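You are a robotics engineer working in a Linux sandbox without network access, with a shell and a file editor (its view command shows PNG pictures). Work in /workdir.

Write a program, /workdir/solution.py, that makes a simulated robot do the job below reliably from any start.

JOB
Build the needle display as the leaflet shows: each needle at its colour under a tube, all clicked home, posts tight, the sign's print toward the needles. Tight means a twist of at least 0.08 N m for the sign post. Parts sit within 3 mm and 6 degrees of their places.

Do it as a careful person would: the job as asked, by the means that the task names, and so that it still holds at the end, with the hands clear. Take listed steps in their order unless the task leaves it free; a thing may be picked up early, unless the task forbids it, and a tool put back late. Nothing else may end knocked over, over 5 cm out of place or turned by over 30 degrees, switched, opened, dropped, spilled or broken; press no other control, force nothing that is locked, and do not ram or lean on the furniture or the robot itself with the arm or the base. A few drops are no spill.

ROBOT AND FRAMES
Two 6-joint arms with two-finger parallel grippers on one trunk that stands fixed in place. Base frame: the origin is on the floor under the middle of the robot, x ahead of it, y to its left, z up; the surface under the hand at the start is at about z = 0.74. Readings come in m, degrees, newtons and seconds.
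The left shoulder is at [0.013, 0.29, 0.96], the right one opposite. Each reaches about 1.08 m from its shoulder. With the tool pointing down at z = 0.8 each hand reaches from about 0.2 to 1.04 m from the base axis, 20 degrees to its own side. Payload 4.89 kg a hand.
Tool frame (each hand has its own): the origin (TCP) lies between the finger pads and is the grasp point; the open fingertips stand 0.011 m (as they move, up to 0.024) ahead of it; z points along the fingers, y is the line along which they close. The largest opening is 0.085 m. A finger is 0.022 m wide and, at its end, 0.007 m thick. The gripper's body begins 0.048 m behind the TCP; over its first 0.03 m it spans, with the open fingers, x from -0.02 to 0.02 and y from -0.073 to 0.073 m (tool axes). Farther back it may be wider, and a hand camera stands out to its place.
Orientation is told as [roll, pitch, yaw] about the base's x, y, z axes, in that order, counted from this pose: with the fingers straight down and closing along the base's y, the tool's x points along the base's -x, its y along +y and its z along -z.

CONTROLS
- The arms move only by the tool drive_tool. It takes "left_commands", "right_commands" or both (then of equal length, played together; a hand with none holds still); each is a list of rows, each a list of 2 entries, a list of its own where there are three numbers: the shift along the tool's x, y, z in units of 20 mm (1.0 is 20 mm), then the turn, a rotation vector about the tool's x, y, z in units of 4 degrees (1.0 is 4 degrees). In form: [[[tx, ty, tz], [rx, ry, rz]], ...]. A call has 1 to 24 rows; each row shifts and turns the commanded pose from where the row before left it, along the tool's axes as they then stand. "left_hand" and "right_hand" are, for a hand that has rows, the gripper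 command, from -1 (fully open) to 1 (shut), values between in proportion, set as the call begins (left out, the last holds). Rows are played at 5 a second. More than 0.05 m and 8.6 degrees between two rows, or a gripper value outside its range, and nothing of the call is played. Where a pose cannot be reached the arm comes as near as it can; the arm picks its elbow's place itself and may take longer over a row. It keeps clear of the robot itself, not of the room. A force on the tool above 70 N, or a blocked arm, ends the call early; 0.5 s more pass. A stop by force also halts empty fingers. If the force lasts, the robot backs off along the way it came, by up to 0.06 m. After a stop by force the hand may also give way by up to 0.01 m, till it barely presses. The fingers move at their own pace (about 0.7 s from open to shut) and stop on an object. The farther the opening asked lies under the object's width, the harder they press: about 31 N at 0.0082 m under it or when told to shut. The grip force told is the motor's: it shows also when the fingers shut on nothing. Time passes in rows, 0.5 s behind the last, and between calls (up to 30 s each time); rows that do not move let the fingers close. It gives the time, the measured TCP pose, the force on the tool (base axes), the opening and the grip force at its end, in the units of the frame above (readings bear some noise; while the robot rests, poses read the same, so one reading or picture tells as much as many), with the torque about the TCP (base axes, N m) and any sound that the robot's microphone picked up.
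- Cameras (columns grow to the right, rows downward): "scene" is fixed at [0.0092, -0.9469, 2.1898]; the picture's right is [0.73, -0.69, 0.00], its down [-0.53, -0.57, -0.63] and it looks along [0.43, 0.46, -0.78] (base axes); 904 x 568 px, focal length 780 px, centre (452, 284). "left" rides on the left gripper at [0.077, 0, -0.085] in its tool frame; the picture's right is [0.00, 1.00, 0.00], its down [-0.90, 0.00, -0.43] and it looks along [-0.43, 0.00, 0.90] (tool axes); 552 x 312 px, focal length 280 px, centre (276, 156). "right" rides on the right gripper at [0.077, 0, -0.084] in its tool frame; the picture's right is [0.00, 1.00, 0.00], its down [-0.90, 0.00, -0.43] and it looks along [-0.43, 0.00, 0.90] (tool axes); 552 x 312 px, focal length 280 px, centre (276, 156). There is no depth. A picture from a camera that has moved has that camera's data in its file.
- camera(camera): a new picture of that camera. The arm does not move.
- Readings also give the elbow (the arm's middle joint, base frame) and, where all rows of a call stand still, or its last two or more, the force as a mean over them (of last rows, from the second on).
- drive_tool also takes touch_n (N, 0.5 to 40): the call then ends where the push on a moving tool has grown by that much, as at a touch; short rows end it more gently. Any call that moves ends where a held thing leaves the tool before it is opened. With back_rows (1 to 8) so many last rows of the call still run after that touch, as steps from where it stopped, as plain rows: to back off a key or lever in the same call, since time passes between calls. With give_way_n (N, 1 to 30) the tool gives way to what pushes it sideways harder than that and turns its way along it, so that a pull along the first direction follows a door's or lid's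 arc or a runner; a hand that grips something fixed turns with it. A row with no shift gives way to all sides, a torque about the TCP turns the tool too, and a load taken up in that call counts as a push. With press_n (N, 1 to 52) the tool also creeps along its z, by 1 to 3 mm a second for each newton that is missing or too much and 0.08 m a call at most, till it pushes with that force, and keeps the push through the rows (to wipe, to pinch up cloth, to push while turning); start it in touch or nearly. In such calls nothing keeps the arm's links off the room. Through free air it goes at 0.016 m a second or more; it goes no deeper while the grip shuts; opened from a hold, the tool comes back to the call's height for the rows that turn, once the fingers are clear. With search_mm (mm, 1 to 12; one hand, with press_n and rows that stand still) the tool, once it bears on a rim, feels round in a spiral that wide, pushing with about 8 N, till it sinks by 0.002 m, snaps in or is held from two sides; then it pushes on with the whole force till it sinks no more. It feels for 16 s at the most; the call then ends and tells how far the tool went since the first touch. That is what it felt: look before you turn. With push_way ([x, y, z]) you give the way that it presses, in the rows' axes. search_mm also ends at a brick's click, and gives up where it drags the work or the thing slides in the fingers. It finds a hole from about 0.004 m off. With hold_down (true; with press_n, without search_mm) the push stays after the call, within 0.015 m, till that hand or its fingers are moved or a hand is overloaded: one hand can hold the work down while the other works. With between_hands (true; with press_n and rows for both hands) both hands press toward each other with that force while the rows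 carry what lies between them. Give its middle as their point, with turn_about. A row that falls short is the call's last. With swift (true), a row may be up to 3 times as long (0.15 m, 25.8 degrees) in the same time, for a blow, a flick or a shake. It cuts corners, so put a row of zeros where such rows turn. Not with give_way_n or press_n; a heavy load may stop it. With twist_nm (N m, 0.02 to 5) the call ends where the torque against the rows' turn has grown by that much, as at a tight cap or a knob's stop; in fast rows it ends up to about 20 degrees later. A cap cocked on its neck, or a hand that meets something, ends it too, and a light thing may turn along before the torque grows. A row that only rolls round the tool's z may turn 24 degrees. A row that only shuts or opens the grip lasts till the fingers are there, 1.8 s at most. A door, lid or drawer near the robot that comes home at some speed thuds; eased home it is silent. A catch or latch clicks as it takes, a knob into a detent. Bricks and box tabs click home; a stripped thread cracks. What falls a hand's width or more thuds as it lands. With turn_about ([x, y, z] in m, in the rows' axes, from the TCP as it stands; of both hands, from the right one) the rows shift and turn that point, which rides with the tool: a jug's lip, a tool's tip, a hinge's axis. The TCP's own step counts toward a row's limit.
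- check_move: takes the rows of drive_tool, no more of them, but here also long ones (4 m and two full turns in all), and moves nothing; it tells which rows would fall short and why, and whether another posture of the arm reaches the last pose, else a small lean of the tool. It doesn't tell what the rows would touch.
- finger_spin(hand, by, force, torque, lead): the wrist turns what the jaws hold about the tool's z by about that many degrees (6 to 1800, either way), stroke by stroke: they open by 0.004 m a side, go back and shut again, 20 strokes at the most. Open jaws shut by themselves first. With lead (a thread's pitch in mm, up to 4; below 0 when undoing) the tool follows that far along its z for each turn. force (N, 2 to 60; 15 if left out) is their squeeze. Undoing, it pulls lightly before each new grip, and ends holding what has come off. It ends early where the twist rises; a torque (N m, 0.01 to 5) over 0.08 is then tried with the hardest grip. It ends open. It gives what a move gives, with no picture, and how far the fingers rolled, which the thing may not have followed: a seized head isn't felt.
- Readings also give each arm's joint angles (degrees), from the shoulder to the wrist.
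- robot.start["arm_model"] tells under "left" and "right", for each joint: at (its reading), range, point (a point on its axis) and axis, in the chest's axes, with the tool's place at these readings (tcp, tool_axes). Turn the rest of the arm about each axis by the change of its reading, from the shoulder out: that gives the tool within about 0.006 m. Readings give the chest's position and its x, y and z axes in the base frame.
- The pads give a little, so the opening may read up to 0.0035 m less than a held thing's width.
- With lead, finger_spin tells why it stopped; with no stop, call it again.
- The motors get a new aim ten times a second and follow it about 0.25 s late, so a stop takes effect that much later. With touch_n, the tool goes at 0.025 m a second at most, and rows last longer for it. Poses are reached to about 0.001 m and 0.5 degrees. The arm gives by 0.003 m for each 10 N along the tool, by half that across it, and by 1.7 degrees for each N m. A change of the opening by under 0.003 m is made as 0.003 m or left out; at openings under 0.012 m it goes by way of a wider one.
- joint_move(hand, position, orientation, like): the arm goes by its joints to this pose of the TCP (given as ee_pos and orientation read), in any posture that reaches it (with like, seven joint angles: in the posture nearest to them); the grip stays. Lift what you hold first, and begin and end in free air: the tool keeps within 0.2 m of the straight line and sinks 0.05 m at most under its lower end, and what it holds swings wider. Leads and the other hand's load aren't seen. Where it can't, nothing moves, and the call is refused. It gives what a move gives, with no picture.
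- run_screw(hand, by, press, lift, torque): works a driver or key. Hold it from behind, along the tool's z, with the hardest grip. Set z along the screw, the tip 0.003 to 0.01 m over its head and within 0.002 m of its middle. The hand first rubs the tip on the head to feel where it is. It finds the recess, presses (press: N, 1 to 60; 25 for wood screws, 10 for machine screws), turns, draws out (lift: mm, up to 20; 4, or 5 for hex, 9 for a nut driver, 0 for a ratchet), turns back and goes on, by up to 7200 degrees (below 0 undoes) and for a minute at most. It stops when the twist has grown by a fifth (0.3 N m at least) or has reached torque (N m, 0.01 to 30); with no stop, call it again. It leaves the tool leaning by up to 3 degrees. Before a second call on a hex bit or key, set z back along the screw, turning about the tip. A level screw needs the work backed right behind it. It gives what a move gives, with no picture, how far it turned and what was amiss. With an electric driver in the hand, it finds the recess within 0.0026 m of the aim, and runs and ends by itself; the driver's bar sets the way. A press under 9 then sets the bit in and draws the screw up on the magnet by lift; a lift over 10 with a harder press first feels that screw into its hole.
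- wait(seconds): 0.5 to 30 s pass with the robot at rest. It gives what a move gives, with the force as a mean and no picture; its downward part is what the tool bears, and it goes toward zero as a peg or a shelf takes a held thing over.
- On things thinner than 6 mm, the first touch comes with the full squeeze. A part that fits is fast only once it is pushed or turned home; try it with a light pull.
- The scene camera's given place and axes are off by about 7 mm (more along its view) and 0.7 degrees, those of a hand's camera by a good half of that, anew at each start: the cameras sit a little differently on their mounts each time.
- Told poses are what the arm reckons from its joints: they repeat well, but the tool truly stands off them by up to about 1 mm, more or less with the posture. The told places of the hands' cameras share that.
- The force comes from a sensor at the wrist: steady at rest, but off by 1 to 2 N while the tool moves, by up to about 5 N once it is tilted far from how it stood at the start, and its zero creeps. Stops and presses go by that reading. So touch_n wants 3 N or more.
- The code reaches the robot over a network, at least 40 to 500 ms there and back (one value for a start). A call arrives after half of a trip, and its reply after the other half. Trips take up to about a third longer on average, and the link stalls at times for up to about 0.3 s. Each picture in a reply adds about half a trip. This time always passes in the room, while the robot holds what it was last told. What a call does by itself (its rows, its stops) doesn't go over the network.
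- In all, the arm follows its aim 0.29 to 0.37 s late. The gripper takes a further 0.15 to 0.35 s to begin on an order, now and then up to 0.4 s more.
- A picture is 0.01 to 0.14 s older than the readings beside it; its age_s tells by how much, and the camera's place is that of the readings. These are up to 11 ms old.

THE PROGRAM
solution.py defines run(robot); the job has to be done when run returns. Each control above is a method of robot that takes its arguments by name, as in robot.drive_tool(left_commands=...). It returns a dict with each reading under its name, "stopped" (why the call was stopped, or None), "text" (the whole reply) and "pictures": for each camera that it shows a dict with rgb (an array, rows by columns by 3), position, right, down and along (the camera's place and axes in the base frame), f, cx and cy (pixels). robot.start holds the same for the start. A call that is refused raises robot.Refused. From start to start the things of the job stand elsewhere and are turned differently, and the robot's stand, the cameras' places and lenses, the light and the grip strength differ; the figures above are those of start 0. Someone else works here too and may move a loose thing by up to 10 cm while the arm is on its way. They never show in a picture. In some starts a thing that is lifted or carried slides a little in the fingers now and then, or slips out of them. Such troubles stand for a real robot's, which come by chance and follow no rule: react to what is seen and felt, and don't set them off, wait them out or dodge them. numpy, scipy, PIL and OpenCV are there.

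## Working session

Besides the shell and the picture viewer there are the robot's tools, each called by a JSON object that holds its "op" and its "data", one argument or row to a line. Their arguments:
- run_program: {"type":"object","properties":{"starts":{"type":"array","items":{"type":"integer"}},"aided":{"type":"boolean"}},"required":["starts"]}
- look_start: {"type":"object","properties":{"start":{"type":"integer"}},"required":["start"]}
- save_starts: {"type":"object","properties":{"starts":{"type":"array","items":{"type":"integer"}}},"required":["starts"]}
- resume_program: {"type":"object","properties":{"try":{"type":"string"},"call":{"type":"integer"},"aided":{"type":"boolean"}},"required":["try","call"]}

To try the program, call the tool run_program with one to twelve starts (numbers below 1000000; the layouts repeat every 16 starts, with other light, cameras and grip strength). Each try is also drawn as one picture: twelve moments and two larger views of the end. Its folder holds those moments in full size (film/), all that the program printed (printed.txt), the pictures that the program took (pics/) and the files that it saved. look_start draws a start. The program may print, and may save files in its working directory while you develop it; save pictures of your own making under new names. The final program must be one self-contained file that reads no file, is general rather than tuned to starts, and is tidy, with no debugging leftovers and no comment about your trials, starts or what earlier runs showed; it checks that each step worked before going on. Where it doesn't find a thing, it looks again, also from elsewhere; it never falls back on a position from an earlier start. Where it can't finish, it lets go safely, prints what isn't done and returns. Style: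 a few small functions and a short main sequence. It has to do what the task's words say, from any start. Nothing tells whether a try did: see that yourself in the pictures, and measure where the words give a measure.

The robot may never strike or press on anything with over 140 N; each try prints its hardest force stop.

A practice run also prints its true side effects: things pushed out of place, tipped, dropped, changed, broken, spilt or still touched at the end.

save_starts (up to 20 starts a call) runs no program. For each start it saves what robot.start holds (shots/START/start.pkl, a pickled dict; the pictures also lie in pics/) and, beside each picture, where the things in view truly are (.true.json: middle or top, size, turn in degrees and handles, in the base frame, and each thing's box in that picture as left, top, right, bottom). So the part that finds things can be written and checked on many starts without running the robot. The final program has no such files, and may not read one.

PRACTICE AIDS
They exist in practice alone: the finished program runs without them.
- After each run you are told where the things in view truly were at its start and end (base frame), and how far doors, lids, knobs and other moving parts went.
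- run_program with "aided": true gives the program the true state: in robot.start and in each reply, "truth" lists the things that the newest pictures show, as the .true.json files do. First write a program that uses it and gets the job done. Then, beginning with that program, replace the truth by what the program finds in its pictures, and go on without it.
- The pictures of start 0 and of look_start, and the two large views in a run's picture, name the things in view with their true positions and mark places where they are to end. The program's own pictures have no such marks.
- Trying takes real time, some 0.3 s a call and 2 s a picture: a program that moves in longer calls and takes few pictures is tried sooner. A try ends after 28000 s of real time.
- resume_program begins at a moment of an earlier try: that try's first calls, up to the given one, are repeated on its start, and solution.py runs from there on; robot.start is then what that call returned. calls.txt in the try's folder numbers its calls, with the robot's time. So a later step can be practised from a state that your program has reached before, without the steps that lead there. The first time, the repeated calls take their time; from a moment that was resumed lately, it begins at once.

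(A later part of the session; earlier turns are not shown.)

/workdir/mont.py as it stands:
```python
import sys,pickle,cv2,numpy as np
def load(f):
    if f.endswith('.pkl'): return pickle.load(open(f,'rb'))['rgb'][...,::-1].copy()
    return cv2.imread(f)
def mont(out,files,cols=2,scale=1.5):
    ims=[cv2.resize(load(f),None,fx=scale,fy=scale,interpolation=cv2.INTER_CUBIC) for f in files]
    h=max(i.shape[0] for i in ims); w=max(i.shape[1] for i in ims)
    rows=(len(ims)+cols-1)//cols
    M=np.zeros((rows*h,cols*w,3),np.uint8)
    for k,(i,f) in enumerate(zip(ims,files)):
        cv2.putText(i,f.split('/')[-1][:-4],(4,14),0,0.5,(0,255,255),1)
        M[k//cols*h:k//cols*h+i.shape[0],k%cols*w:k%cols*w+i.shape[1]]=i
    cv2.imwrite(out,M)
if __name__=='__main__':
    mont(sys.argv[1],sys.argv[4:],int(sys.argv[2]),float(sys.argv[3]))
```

{"op": "run_program", "data": {
  "starts": [8,9,10,11,12,13,14,15],
  "aided": true
}}

```text
start 8: the program ran to its end; ended at 100 s after 46 calls; force stops 0; side effects: none; picture: runs/011_start8/film.png
truly, at the start (base frame, m): header sign middle [0.735, -0.01, 0.757], turned 92.0 degrees; white sample needle middle [0.935, 0.283, 0.779], turned -87.0 degrees; pink sample needle middle [0.88, 0.258, 0.779], turned -87.0 degrees; yellow sample needle middle [0.937, 0.238, 0.779], turned -87.0 degrees; green sample needle middle [0.876, 0.348, 0.779], turned -87.0 degrees; blue sample needle middle [0.882, 0.213, 0.779], turned -87.0 degrees; purple sample needle middle [0.878, 0.303, 0.779], turned -87.0 degrees; orange sample needle middle [0.933, 0.328, 0.779], turned -87.0 degrees; cover tube middle [0.737, -0.248, 0.752], turned -49.0 degrees; cover tube middle [0.691, -0.328, 0.752], turned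 -72.0 degrees; cover tube middle [0.701, -0.447, 0.752], turned 26.0 degrees; cover tube middle [0.746, -0.521, 0.752], turned -58.0 degrees; cover tube middle [0.83, -0.302, 0.764], turned -42.0 degrees; cover tube middle [0.856, -0.367, 0.789], turned -87.0 degrees; cover tube middle [0.87, -0.492, 0.752], turned -105.0 degrees; sign post middle [0.947, -0.275, 0.805], turned -68.0 degrees
truly, at the end (base frame, m): header sign middle [0.735, -0.01, 0.757], turned 92.0 degrees; white sample needle middle [0.935, 0.283, 0.779], turned -87.0 degrees; pink sample needle middle [0.88, 0.258, 0.779], turned -87.0 degrees; yellow sample needle middle [0.937, 0.238, 0.779], turned -87.0 degrees; green sample needle middle [0.876, 0.348, 0.779], turned -87.0 degrees; blue sample needle middle [0.882, 0.213, 0.779], turned -87.0 degrees; purple sample needle middle [0.878, 0.303, 0.779], turned -87.0 degrees; orange sample needle middle [0.933, 0.328, 0.779], turned -87.0 degrees; cover tube middle [0.737, -0.248, 0.752], turned -49.0 degrees; cover tube middle [0.691, -0.328, 0.752], turned -72.0 degrees; cover tube middle [0.701, -0.447, 0.752], turned 26.0 degrees; cover tube middle [0.746, -0.521, 0.752], turned -58.0 degrees; cover tube middle [0.83, -0.302, 0.764], turned -42.0 degrees; cover tube middle [0.856, -0.367, 0.789], turned -87.0 degrees; cover tube middle [0.87, -0.492, 0.752], turned -105.0 degrees; sign post middle [0.947, -0.275, 0.805], turned -68.0 degrees
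left [ 0.00382 -0.00032 -0.00537 -0.00724 -0.00721 -0.01087] [ 0.86243 -0.05056  0.76388] 0.13766057090947564 4 0.07107914966096324
right [-0.00455  0.00405 -0.00224 -0.00748  0.0125   0.00165] [ 0.86408 -0.05035  0.76647] -0.03646492082706584 4 0.07450637643585532

start 9: the program ran to its end; ended at 91 s after 46 calls; force stops 0; side effects: none; picture: runs/011_start9/film.png
truly, at the start (base frame, m): header sign middle [0.642, 0.091, 0.757], turned 85.0 degrees; white sample needle middle [0.768, 0.383, 0.779], turned -95.0 degrees; pink sample needle middle [0.71, 0.365, 0.779], turned -95.0 degrees; yellow sample needle middle [0.764, 0.338, 0.779], turned -95.0 degrees; green sample needle middle [0.718, 0.455, 0.779], turned -95.0 degrees; blue sample needle middle [0.707, 0.32, 0.779], turned -95.0 degrees; purple sample needle middle [0.714, 0.41, 0.779], turned -95.0 degrees; orange sample needle middle [0.772, 0.427, 0.779], turned -95.0 degrees; cover tube middle [0.72, -0.119, 0.752], turned -84.0 degrees; cover tube middle [0.756, -0.293, 0.789], turned -60.0 degrees; cover tube middle [0.778, -0.332, 0.789], turned -60.0 degrees; cover tube middle [0.668, -0.307, 0.752], turned 79.0 degrees; cover tube middle [0.817, -0.168, 0.752], turned 4.0 degrees; cover tube middle [0.872, -0.261, 0.76], turned 108.0 degrees; cover tube middle [0.824, -0.357, 0.764], turned 8.0 degrees; sign post middle [0.89, -0.189, 0.805], turned -60.0 degrees
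truly, at the end (base frame, m): header sign middle [0.642, 0.091, 0.757], turned 85.0 degrees; white sample needle middle [0.768, 0.383, 0.779], turned -95.0 degrees; pink sample needle middle [0.71, 0.365, 0.779], turned -95.0 degrees; yellow sample needle middle [0.764, 0.338, 0.779], turned -95.0 degrees; green sample needle middle [0.718, 0.455, 0.779], turned -95.0 degrees; blue sample needle middle [0.707, 0.32, 0.779], turned -95.0 degrees; purple sample needle middle [0.714, 0.41, 0.779], turned -95.0 degrees; orange sample needle middle [0.772, 0.427, 0.779], turned -95.0 degrees; cover tube middle [0.72, -0.119, 0.752], turned -84.0 degrees; cover tube middle [0.756, -0.293, 0.789], turned -60.0 degrees; cover tube middle [0.778, -0.332, 0.789], turned -60.0 degrees; cover tube middle [0.668, -0.307, 0.752], turned 79.0 degrees; cover tube middle [0.817, -0.168, 0.752], turned 4.0 degrees; cover tube middle [0.872, -0.261, 0.76], turned 108.0 degrees; cover tube middle [0.824, -0.357, 0.764], turned 8.0 degrees; sign post middle [0.89, -0.189, 0.805], turned -60.0 degrees
left [-0.0001  -0.00148  0.0007  -0.00924 -0.00526 -0.00464] [0.81377 0.05014 0.76592] 0.10462311072662528 4 0.07217821176836182
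right [ 0.00021 -0.00111 -0.00405 -0.00917 -0.00095 -0.00557] [0.8124  0.05117 0.76525] 0.0789308366014124 4 0.09163412230702822

start 10: the program ran to its end; ended at 78 s after 46 calls; force stops 0; side effects: none; picture: runs/011_start10/film.png
truly, at the start (base frame, m): header sign middle [0.703, -0.005, 0.757], turned -90.0 degrees; white sample needle middle [0.851, 0.227, 0.779], turned -87.0 degrees; pink sample needle middle [0.796, 0.202, 0.779], turned -87.0 degrees; yellow sample needle middle [0.853, 0.182, 0.779], turned -87.0 degrees; green sample needle middle [0.792, 0.292, 0.779], turned -87.0 degrees; blue sample needle middle [0.798, 0.157, 0.779], turned -87.0 degrees; purple sample needle middle [0.794, 0.247, 0.779], turned -87.0 degrees; orange sample needle middle [0.849, 0.272, 0.779], turned -87.0 degrees; cover tube middle [0.658, -0.31, 0.752], turned 31.0 degrees; cover tube middle [0.68, -0.375, 0.752], turned 177.0 degrees; cover tube middle [0.675, -0.471, 0.752], turned 159.0 degrees; cover tube middle [0.733, -0.553, 0.752], turned 177.0 degrees; cover tube middle [0.793, -0.335, 0.764], turned -83.0 degrees; cover tube middle [0.788, -0.415, 0.789], turned -90.0 degrees; cover tube middle [0.804, -0.488, 0.764], turned 121.0 degrees; sign post middle [0.931, -0.365, 0.805], turned -112.0 degrees
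truly, at the end (base frame, m): header sign middle [0.703, -0.005, 0.757], turned -90.0 degrees; white sample needle middle [0.851, 0.227, 0.779], turned -87.0 degrees; pink sample needle middle [0.796, 0.202, 0.779], turned -87.0 degrees; yellow sample needle middle [0.853, 0.182, 0.779], turned -87.0 degrees; green sample needle middle [0.792, 0.292, 0.779], turned -87.0 degrees; blue sample needle middle [0.798, 0.157, 0.779], turned -87.0 degrees; purple sample needle middle [0.794, 0.247, 0.779], turned -87.0 degrees; orange sample needle middle [0.849, 0.272, 0.779], turned -87.0 degrees; cover tube middle [0.658, -0.31, 0.752], turned 31.0 degrees; cover tube middle [0.68, -0.375, 0.752], turned 177.0 degrees; cover tube middle [0.675, -0.471, 0.752], turned 159.0 degrees; cover tube middle [0.733, -0.553, 0.752], turned 177.0 degrees; cover tube middle [0.793, -0.335, 0.764], turned -83.0 degrees; cover tube middle [0.788, -0.415, 0.789], turned -90.0 degrees; cover tube middle [0.804, -0.488, 0.764], turned 121.0 degrees; sign post middle [0.931, -0.365, 0.805], turned -112.0 degrees
left [ 0.00078  0.0006  -0.00302 -0.00267 -0.00813 -0.00789] [ 0.81403 -0.09976  0.76456] 0.12816115931215805 4 0.07029695965367112
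right [ 0.00206  0.00163  0.00771 -0.0039  -0.00456 -0.00501] [ 0.81347 -0.09939  0.76407] 0.04229399302193593 4 0.10859298004141554

start 11: the program ran to its end; ended at 88 s after 46 calls; force stops 0; side effects: none; picture: runs/011_start11/film.png
truly, at the start (base frame, m): header sign middle [0.666, 0.026, 0.757], turned -82.0 degrees; white sample needle middle [0.764, 0.311, 0.779], turned -125.0 degrees; pink sample needle middle [0.705, 0.325, 0.779], turned -125.0 degrees; yellow sample needle middle [0.738, 0.274, 0.779], turned -125.0 degrees; green sample needle middle [0.757, 0.398, 0.779], turned -125.0 degrees; blue sample needle middle [0.679, 0.288, 0.779], turned -125.0 degrees; purple sample needle middle [0.731, 0.362, 0.779], turned -125.0 degrees; orange sample needle middle [0.79, 0.348, 0.779], turned -125.0 degrees; cover tube middle [0.806, -0.197, 0.752], turned 42.0 degrees; cover tube middle [0.669, -0.249, 0.752], turned -90.0 degrees; cover tube middle [0.636, -0.348, 0.752], turned -100.0 degrees; cover tube middle [0.738, -0.414, 0.764], turned -1.0 degrees; cover tube middle [0.814, -0.301, 0.789], turned -91.0 degrees; cover tube middle [0.813, -0.346, 0.789], turned -91.0 degrees; cover tube middle [0.813, -0.449, 0.761], turned -54.0 degrees; sign post middle [0.995, -0.288, 0.805], turned -68.0 degrees
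truly, at the end (base frame, m): header sign middle [0.666, 0.026, 0.757], turned -82.0 degrees; white sample needle middle [0.764, 0.311, 0.779], turned -125.0 degrees; pink sample needle middle [0.705, 0.325, 0.779], turned -125.0 degrees; yellow sample needle middle [0.738, 0.274, 0.779], turned -125.0 degrees; green sample needle middle [0.757, 0.398, 0.779], turned -125.0 degrees; blue sample needle middle [0.679, 0.288, 0.779], turned -125.0 degrees; purple sample needle middle [0.731, 0.362, 0.779], turned -125.0 degrees; orange sample needle middle [0.79, 0.348, 0.779], turned -125.0 degrees; cover tube middle [0.806, -0.197, 0.752], turned 42.0 degrees; cover tube middle [0.636, -0.348, 0.752], turned -100.0 degrees; cover tube middle [0.738, -0.414, 0.764], turned -1.0 degrees; cover tube middle [0.814, -0.301, 0.789], turned -91.0 degrees; cover tube middle [0.813, -0.346, 0.789], turned -91.0 degrees; cover tube middle [0.813, -0.449, 0.761], turned -54.0 degrees; sign post middle [0.995, -0.288, 0.805], turned -68.0 degrees; sign post middle [1.018, -0.343, 0.805], turned -68.0 degrees
left [ 0.00252 -0.00332 -0.00431  0.00253 -0.00355 -0.00075] [8.1258e-01 4.0000e-05 7.6498e-01] -0.04502469851610203 4 0.08639387323724465
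right [ 0.00129 -0.00153 -0.00326 -0.0039   0.01033  0.00129] [ 8.1331e-01 -7.6000e-04  7.6518e-01] -0.09817650797562495 4 0.08323192672645872

start 12: the program ran to its end; ended at 87 s after 46 calls; force stops 0; side effects: none; picture: runs/011_start12/film.png
truly, at the start (base frame, m): header sign middle [0.724, -0.023, 0.757], turned 103.0 degrees; white sample needle middle [0.859, 0.301, 0.779], turned -75.0 degrees; pink sample needle middle [0.811, 0.265, 0.779], turned -75.0 degrees; yellow sample needle middle [0.871, 0.257, 0.779], turned -75.0 degrees; green sample needle middle [0.788, 0.352, 0.779], turned -75.0 degrees; blue sample needle middle [0.822, 0.221, 0.779], turned -75.0 degrees; purple sample needle middle [0.8, 0.308, 0.779], turned -75.0 degrees; orange sample needle middle [0.848, 0.344, 0.779], turned -75.0 degrees; cover tube middle [0.732, -0.247, 0.789], turned -90.0 degrees; cover tube middle [0.681, -0.354, 0.752], turned -71.0 degrees; cover tube middle [0.757, -0.428, 0.752], turned -96.0 degrees; cover tube middle [0.718, -0.474, 0.752], turned 139.0 degrees; cover tube middle [0.807, -0.289, 0.764], turned -72.0 degrees; cover tube middle [0.84, -0.329, 0.752], turned -31.0 degrees; cover tube middle [0.785, -0.484, 0.752], turned 157.0 degrees; sign post middle [0.9, -0.274, 0.805], turned -73.0 degrees
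truly, at the end (base frame, m): header sign middle [0.724, -0.023, 0.757], turned 103.0 degrees; white sample needle middle [0.859, 0.301, 0.779], turned -75.0 degrees; pink sample needle middle [0.811, 0.265, 0.779], turned -75.0 degrees; yellow sample needle middle [0.871, 0.257, 0.779], turned -75.0 degrees; green sample needle middle [0.788, 0.352, 0.779], turned -75.0 degrees; blue sample needle middle [0.822, 0.221, 0.779], turned -75.0 degrees; purple sample needle middle [0.8, 0.308, 0.779], turned -75.0 degrees; orange sample needle middle [0.848, 0.344, 0.779], turned -75.0 degrees; cover tube middle [0.732, -0.247, 0.789], turned -90.0 degrees; cover tube middle [0.681, -0.354, 0.752], turned -71.0 degrees; cover tube middle [0.757, -0.428, 0.752], turned -96.0 degrees; cover tube middle [0.718, -0.474, 0.752], turned 139.0 degrees; cover tube middle [0.807, -0.289, 0.764], turned -72.0 degrees; cover tube middle [0.84, -0.329, 0.752], turned -31.0 degrees; cover tube middle [0.785, -0.484, 0.752], turned 157.0 degrees; sign post middle [0.9, -0.274, 0.805], turned -73.0 degrees
left [-0.00365 -0.00253  0.00536 -0.00125 -0.00174  0.00329] [ 8.1234e-01 -2.4000e-04  7.6555e-01] -0.17028838365875704 4 0.1482836286360093
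right [-0.0017   0.00025 -0.00787 -0.00027  0.00485  0.0043 ] [ 0.81218 -0.00099  0.76439] -0.02388750393834018 4 0.09202905747245123

start 13: the program ran to its end; ended at 79 s after 46 calls; force stops 0; side effects: none; picture: runs/011_start13/film.png
truly, at the start (base frame, m): header sign middle [0.665, 0.033, 0.757], turned -76.0 degrees; white sample needle middle [0.867, 0.371, 0.779], turned -85.0 degrees; pink sample needle middle [0.813, 0.344, 0.779], turned -85.0 degrees; yellow sample needle middle [0.871, 0.326, 0.779], turned -85.0 degrees; green sample needle middle [0.805, 0.434, 0.779], turned -85.0 degrees; blue sample needle middle [0.817, 0.299, 0.779], turned -85.0 degrees; purple sample needle middle [0.809, 0.389, 0.779], turned -85.0 degrees; orange sample needle middle [0.863, 0.416, 0.779], turned -85.0 degrees; cover tube middle [0.627, -0.214, 0.752], turned 125.0 degrees; cover tube middle [0.619, -0.274, 0.752], turned 71.0 degrees; cover tube middle [0.677, -0.298, 0.752], turned -97.0 degrees; cover tube middle [0.711, -0.464, 0.752], turned 140.0 degrees; cover tube middle [0.832, -0.331, 0.789], turned -91.0 degrees; cover tube middle [0.831, -0.376, 0.789], turned -91.0 degrees; cover tube middle [0.83, -0.448, 0.764], turned 82.0 degrees; sign post middle [0.924, -0.303, 0.805], turned -60.0 degrees
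truly, at the end (base frame, m): header sign middle [0.665, 0.033, 0.757], turned -76.0 degrees; white sample needle middle [0.867, 0.371, 0.779], turned -85.0 degrees; pink sample needle middle [0.813, 0.344, 0.779], turned -85.0 degrees; yellow sample needle middle [0.871, 0.326, 0.779], turned -85.0 degrees; green sample needle middle [0.805, 0.434, 0.779], turned -85.0 degrees; blue sample needle middle [0.817, 0.299, 0.779], turned -85.0 degrees; purple sample needle middle [0.809, 0.389, 0.779], turned -85.0 degrees; orange sample needle middle [0.863, 0.416, 0.779], turned -85.0 degrees; cover tube middle [0.627, -0.214, 0.752], turned 125.0 degrees; cover tube middle [0.619, -0.274, 0.752], turned 71.0 degrees; cover tube middle [0.677, -0.298, 0.752], turned -97.0 degrees; cover tube middle [0.711, -0.464, 0.752], turned 140.0 degrees; cover tube middle [0.832, -0.331, 0.789], turned -91.0 degrees; cover tube middle [0.831, -0.376, 0.789], turned -91.0 degrees; cover tube middle [0.83, -0.448, 0.764], turned 82.0 degrees; sign post middle [0.924, -0.303, 0.805], turned -60.0 degrees
left [-0.0009   0.00112  0.00316  0.00604  0.00996 -0.00056] [ 8.1288e-01 -5.6000e-04  7.6458e-01] -0.08648419950231805 4 0.09052245698807816
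right [ 0.00025 -0.00045 -0.00065  0.00825 -0.00703  0.00307] [ 8.1448e-01 -2.7000e-04  7.6514e-01] 0.10598785416253811 4 0.06010395303925138

start 14: the program ran to its end; ended at 83 s after 46 calls; force stops 0; side effects: none; picture: runs/011_start14/film.png
truly, at the start (base frame, m): header sign middle [0.697, 0.004, 0.757], turned -113.0 degrees; white sample needle middle [0.773, 0.337, 0.779], turned -74.0 degrees; pink sample needle middle [0.725, 0.3, 0.779], turned -74.0 degrees; yellow sample needle middle [0.785, 0.293, 0.779], turned -74.0 degrees; green sample needle middle [0.701, 0.387, 0.779], turned -74.0 degrees; blue sample needle middle [0.737, 0.257, 0.779], turned -74.0 degrees; purple sample needle middle [0.713, 0.343, 0.779], turned -74.0 degrees; orange sample needle middle [0.761, 0.38, 0.779], turned -74.0 degrees; cover tube middle [0.709, -0.206, 0.752], turned 117.0 degrees; cover tube middle [0.689, -0.287, 0.752], turned -93.0 degrees; cover tube middle [0.732, -0.337, 0.789], turned -90.0 degrees; cover tube middle [0.694, -0.374, 0.752], turned 93.0 degrees; cover tube middle [0.776, -0.237, 0.764], turned 165.0 degrees; cover tube middle [0.836, -0.288, 0.752], turned 88.0 degrees; cover tube middle [0.854, -0.385, 0.752], turned 169.0 degrees; sign post middle [0.994, -0.254, 0.805], turned -58.0 degrees
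truly, at the end (base frame, m): header sign middle [0.697, 0.004, 0.757], turned -113.0 degrees; white sample needle middle [0.773, 0.337, 0.779], turned -74.0 degrees; pink sample needle middle [0.725, 0.3, 0.779], turned -74.0 degrees; yellow sample needle middle [0.785, 0.293, 0.779], turned -74.0 degrees; green sample needle middle [0.701, 0.387, 0.779], turned -74.0 degrees; blue sample needle middle [0.737, 0.257, 0.779], turned -74.0 degrees; purple sample needle middle [0.713, 0.343, 0.779], turned -74.0 degrees; orange sample needle middle [0.761, 0.38, 0.779], turned -74.0 degrees; cover tube middle [0.709, -0.206, 0.752], turned 117.0 degrees; cover tube middle [0.732, -0.337, 0.789], turned -90.0 degrees; cover tube middle [0.776, -0.237, 0.764], turned 165.0 degrees; cover tube middle [0.836, -0.288, 0.752], turned 88.0 degrees; cover tube middle [0.854, -0.385, 0.752], turned 169.0 degrees; sign post middle [0.994, -0.254, 0.805], turned -58.0 degrees; sign post middle [1.026, -0.305, 0.805], turned -58.0 degrees; post board middle [1.01, -0.279, 0.747], turned -58.0 degrees
left [-0.00109 -0.00151 -0.00278 -0.00088 -0.0009  -0.0033 ] [0.8131  0.00085 0.76515] -0.052278502747398065 4 0.05756942385427636
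right [ 0.00136 -0.00337 -0.00512  0.00031  0.00783  0.00564] [ 8.1188e-01 -7.7000e-04  7.6375e-01] -0.09594225675089538 4 0.09839153764182193

start 15: the program ran to its end; ended at 78 s after 46 calls; force stops 0; side effects: none; picture: runs/011_start15/film.png
truly, at the start (base frame, m): header sign middle [0.673, -0.02, 0.757], turned 104.0 degrees; white sample needle middle [0.815, 0.282, 0.779], turned -91.0 degrees; pink sample needle middle [0.759, 0.261, 0.779], turned -91.0 degrees; yellow sample needle middle [0.814, 0.237, 0.779], turned -91.0 degrees; green sample needle middle [0.76, 0.351, 0.779], turned -91.0 degrees; blue sample needle middle [0.758, 0.216, 0.779], turned -91.0 degrees; purple sample needle middle [0.759, 0.306, 0.779], turned -91.0 degrees; orange sample needle middle [0.816, 0.327, 0.779], turned -91.0 degrees; cover tube middle [0.765, -0.196, 0.752], turned 55.0 degrees; cover tube middle [0.621, -0.366, 0.752], turned -115.0 degrees; cover tube middle [0.652, -0.422, 0.752], turned -87.0 degrees; cover tube middle [0.704, -0.487, 0.752], turned 15.0 degrees; cover tube middle [0.788, -0.32, 0.789], turned -90.0 degrees; cover tube middle [0.788, -0.365, 0.789], turned -90.0 degrees; cover tube middle [0.79, -0.439, 0.764], turned 54.0 degrees; sign post middle [0.992, -0.254, 0.805], turned -104.0 degrees
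truly, at the end (base frame, m): header sign middle [0.673, -0.02, 0.757], turned 104.0 degrees; white sample needle middle [0.815, 0.282, 0.779], turned -91.0 degrees; pink sample needle middle [0.759, 0.261, 0.779], turned -91.0 degrees; yellow sample needle middle [0.814, 0.237, 0.779], turned -91.0 degrees; green sample needle middle [0.76, 0.351, 0.779], turned -91.0 degrees; blue sample needle middle [0.758, 0.216, 0.779], turned -91.0 degrees; purple sample needle middle [0.759, 0.306, 0.779], turned -91.0 degrees; orange sample needle middle [0.816, 0.327, 0.779], turned -91.0 degrees; cover tube middle [0.765, -0.196, 0.752], turned 55.0 degrees; cover tube middle [0.621, -0.366, 0.752], turned -115.0 degrees; cover tube middle [0.652, -0.422, 0.752], turned -87.0 degrees; cover tube middle [0.704, -0.487, 0.752], turned 15.0 degrees; cover tube middle [0.788, -0.32, 0.789], turned -90.0 degrees; cover tube middle [0.788, -0.365, 0.789], turned -90.0 degrees; cover tube middle [0.79, -0.439, 0.764], turned 54.0 degrees; sign post middle [0.992, -0.254, 0.805], turned -104.0 degrees
left [ 0.00242 -0.00277 -0.0055  -0.00178  0.00433 -0.00208] [ 0.81392 -0.04984  0.7653 ] 0.12719425899976522 4 0.060488350266180546
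right [-0.00015  0.00184 -0.01147 -0.00515  0.00244 -0.00214] [ 0.8114  -0.05003  0.76415] 0.08956351155979622 4 0.08454390110777366
```

```bash
cd /workdir && python3 mont.py view/s0a.png 2 1.5 runs/010_start0/n{0,1,2,3,4,5}.pkl && python3 mont.py view/s0b.png 2 1.5 runs/010_start0/t{0,1,2,3,4,5,6,7}.pkl
```

```text
(no output)
```

View /workdir/view/s0a.png

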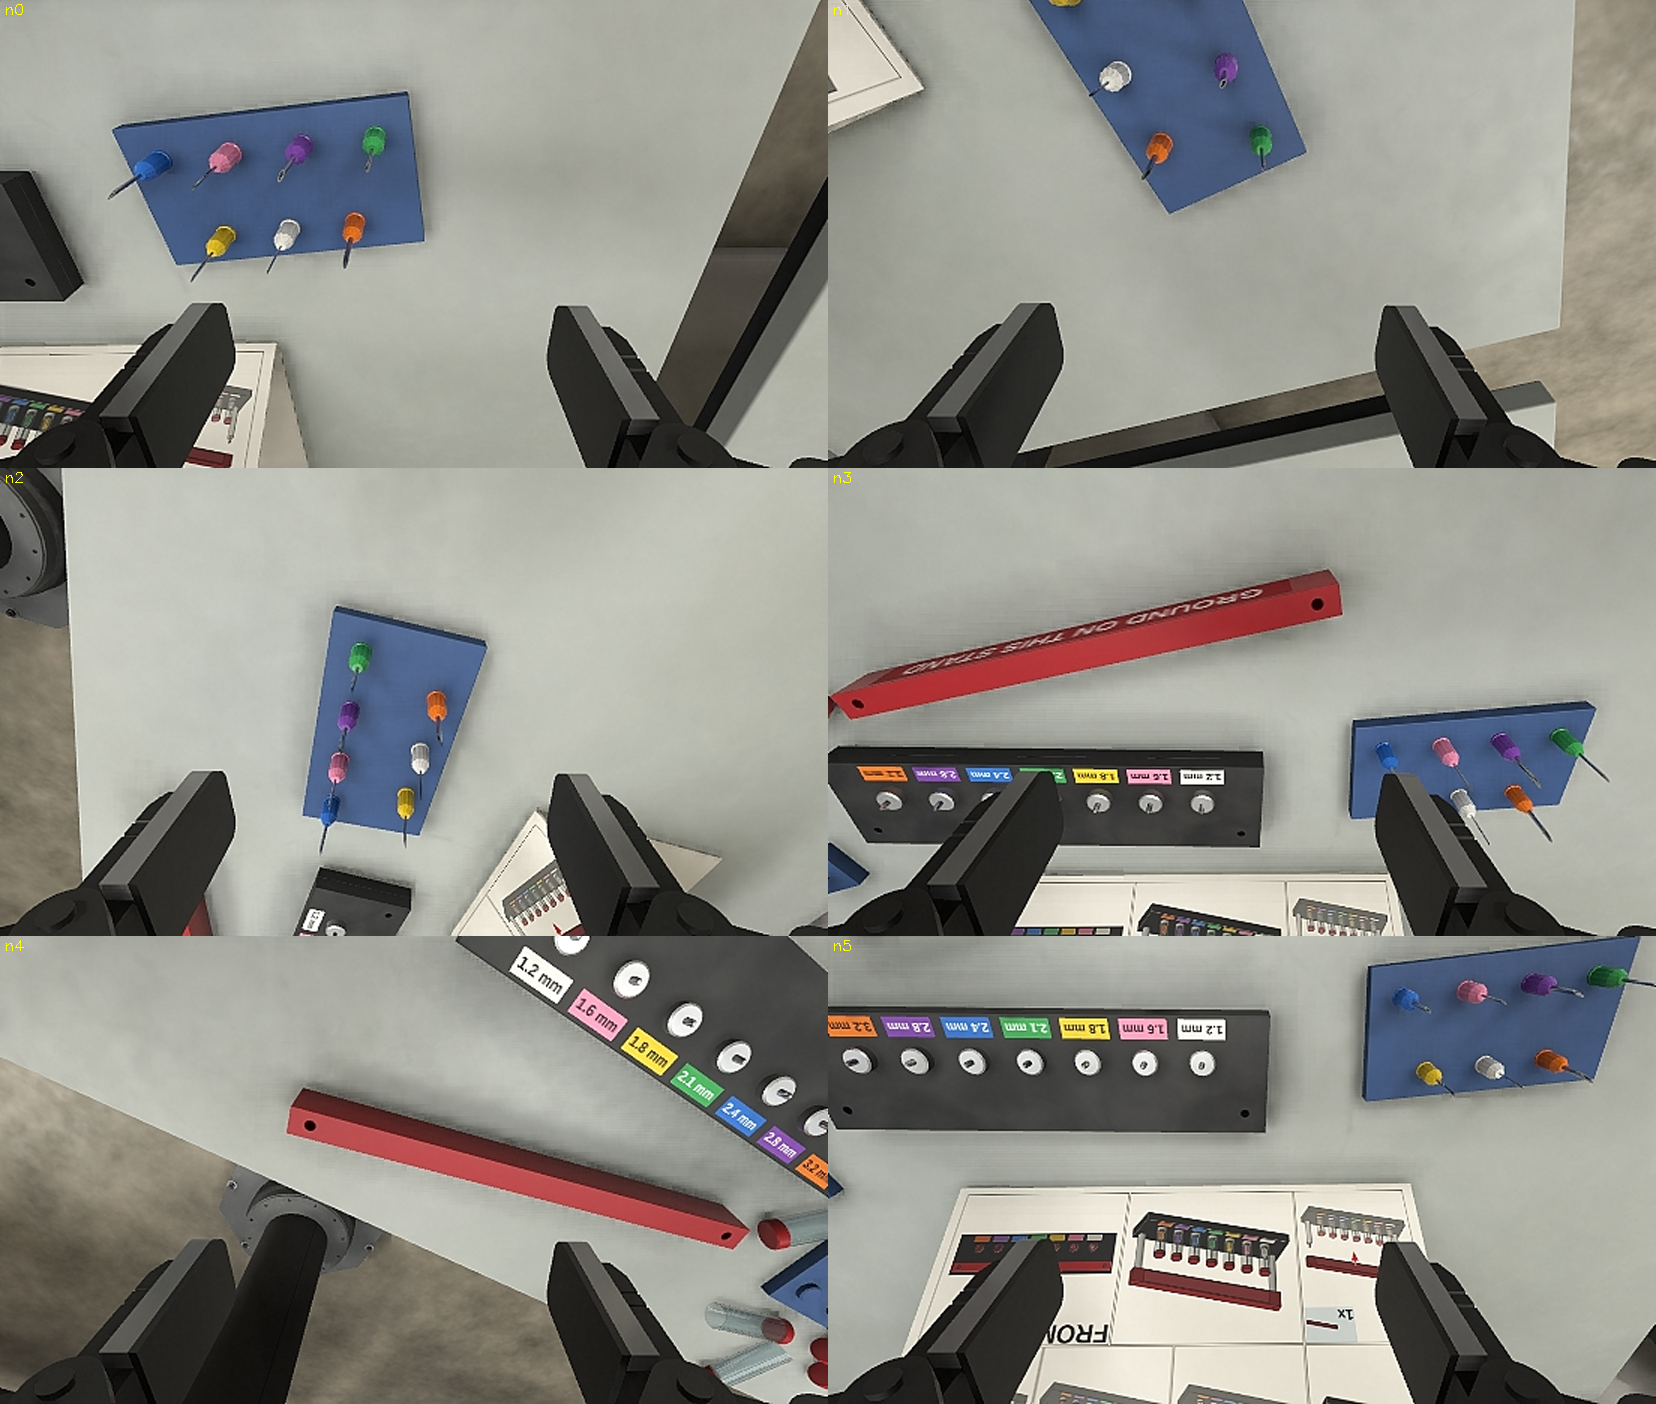

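View /workdir/view/s0b.png

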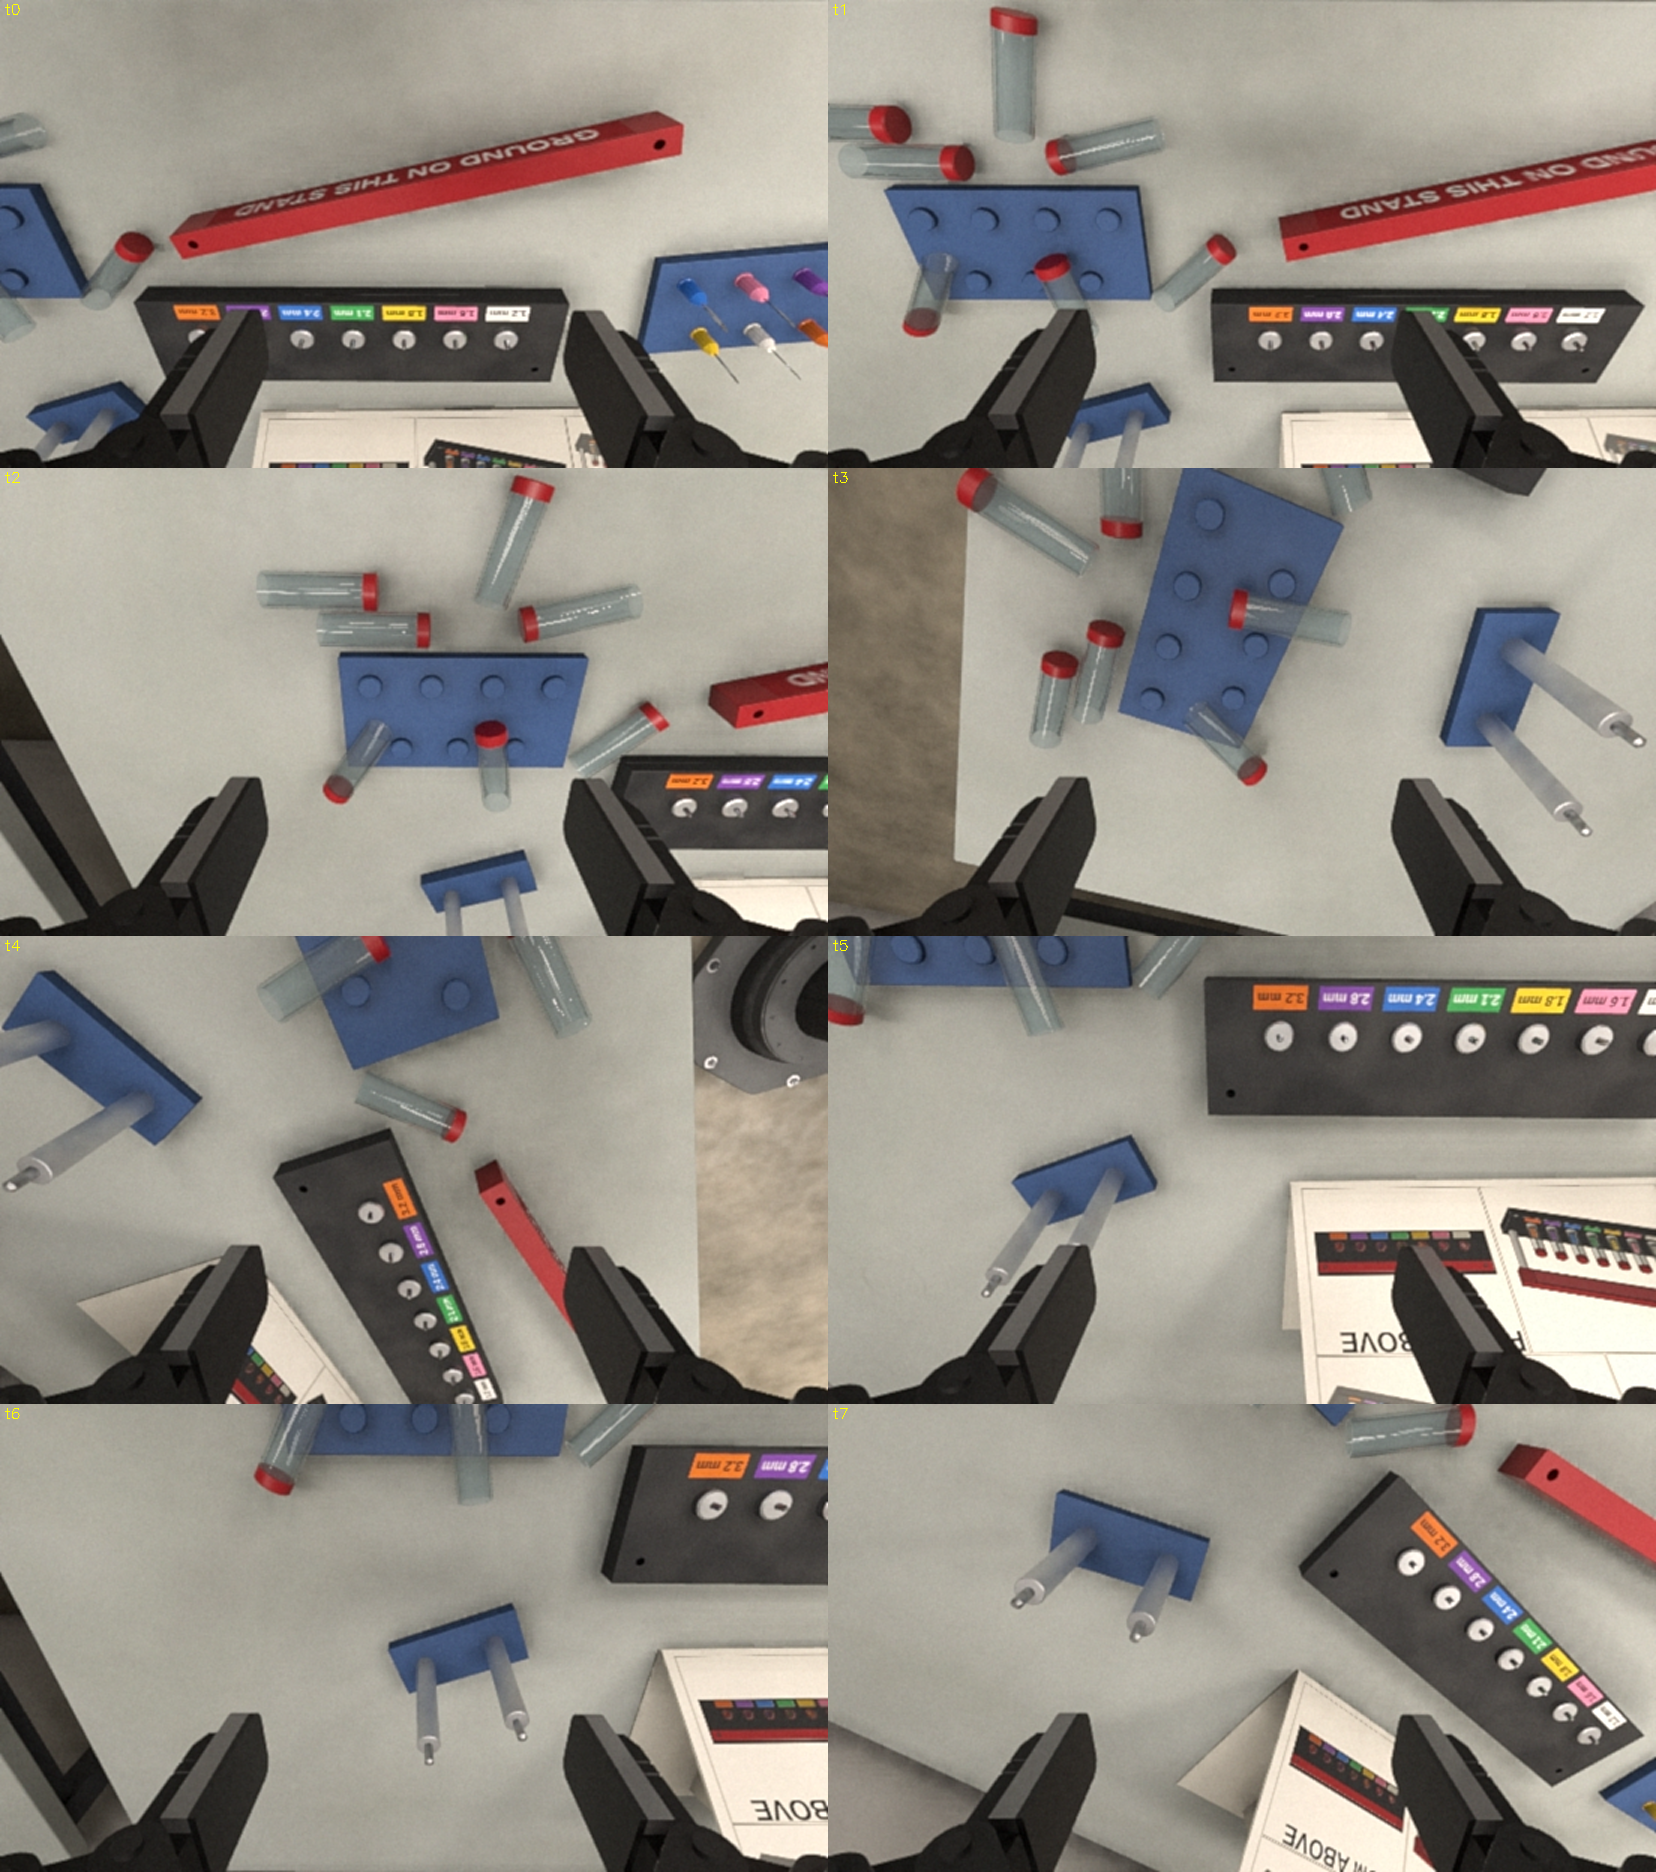

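```bash
cd /workdir && mkdir -p sv && for s in 0 1 2 3 4 5 6 7; do ln -sfn ../runs/010_start$s sv/$s; done; for s in 8 9 10 11 12 13 14 15; do ln -sfn ../runs/011_start$s sv/$s; done; python3 mont.py view/a.png 3 1.0 $(for s in 1 2 3 4 5 6 7 8 9 10 11 12 13 14 15; do echo sv/$s/t2.pkl; done); python3 mont.py view/b.png 3 1.0 $(for s in 1 2 3 4 5 6 7 8 9 10 11 12 13 14 15; do echo sv/$s/t6.pkl; done); python3 mont.py view/c.png 3 1.0 $(for s in 1 2 3 4 5 6 7 8 9 10 11 12 13 14 15; do echo sv/$s/n0.pkl; done)
```

```text
(no output)
```

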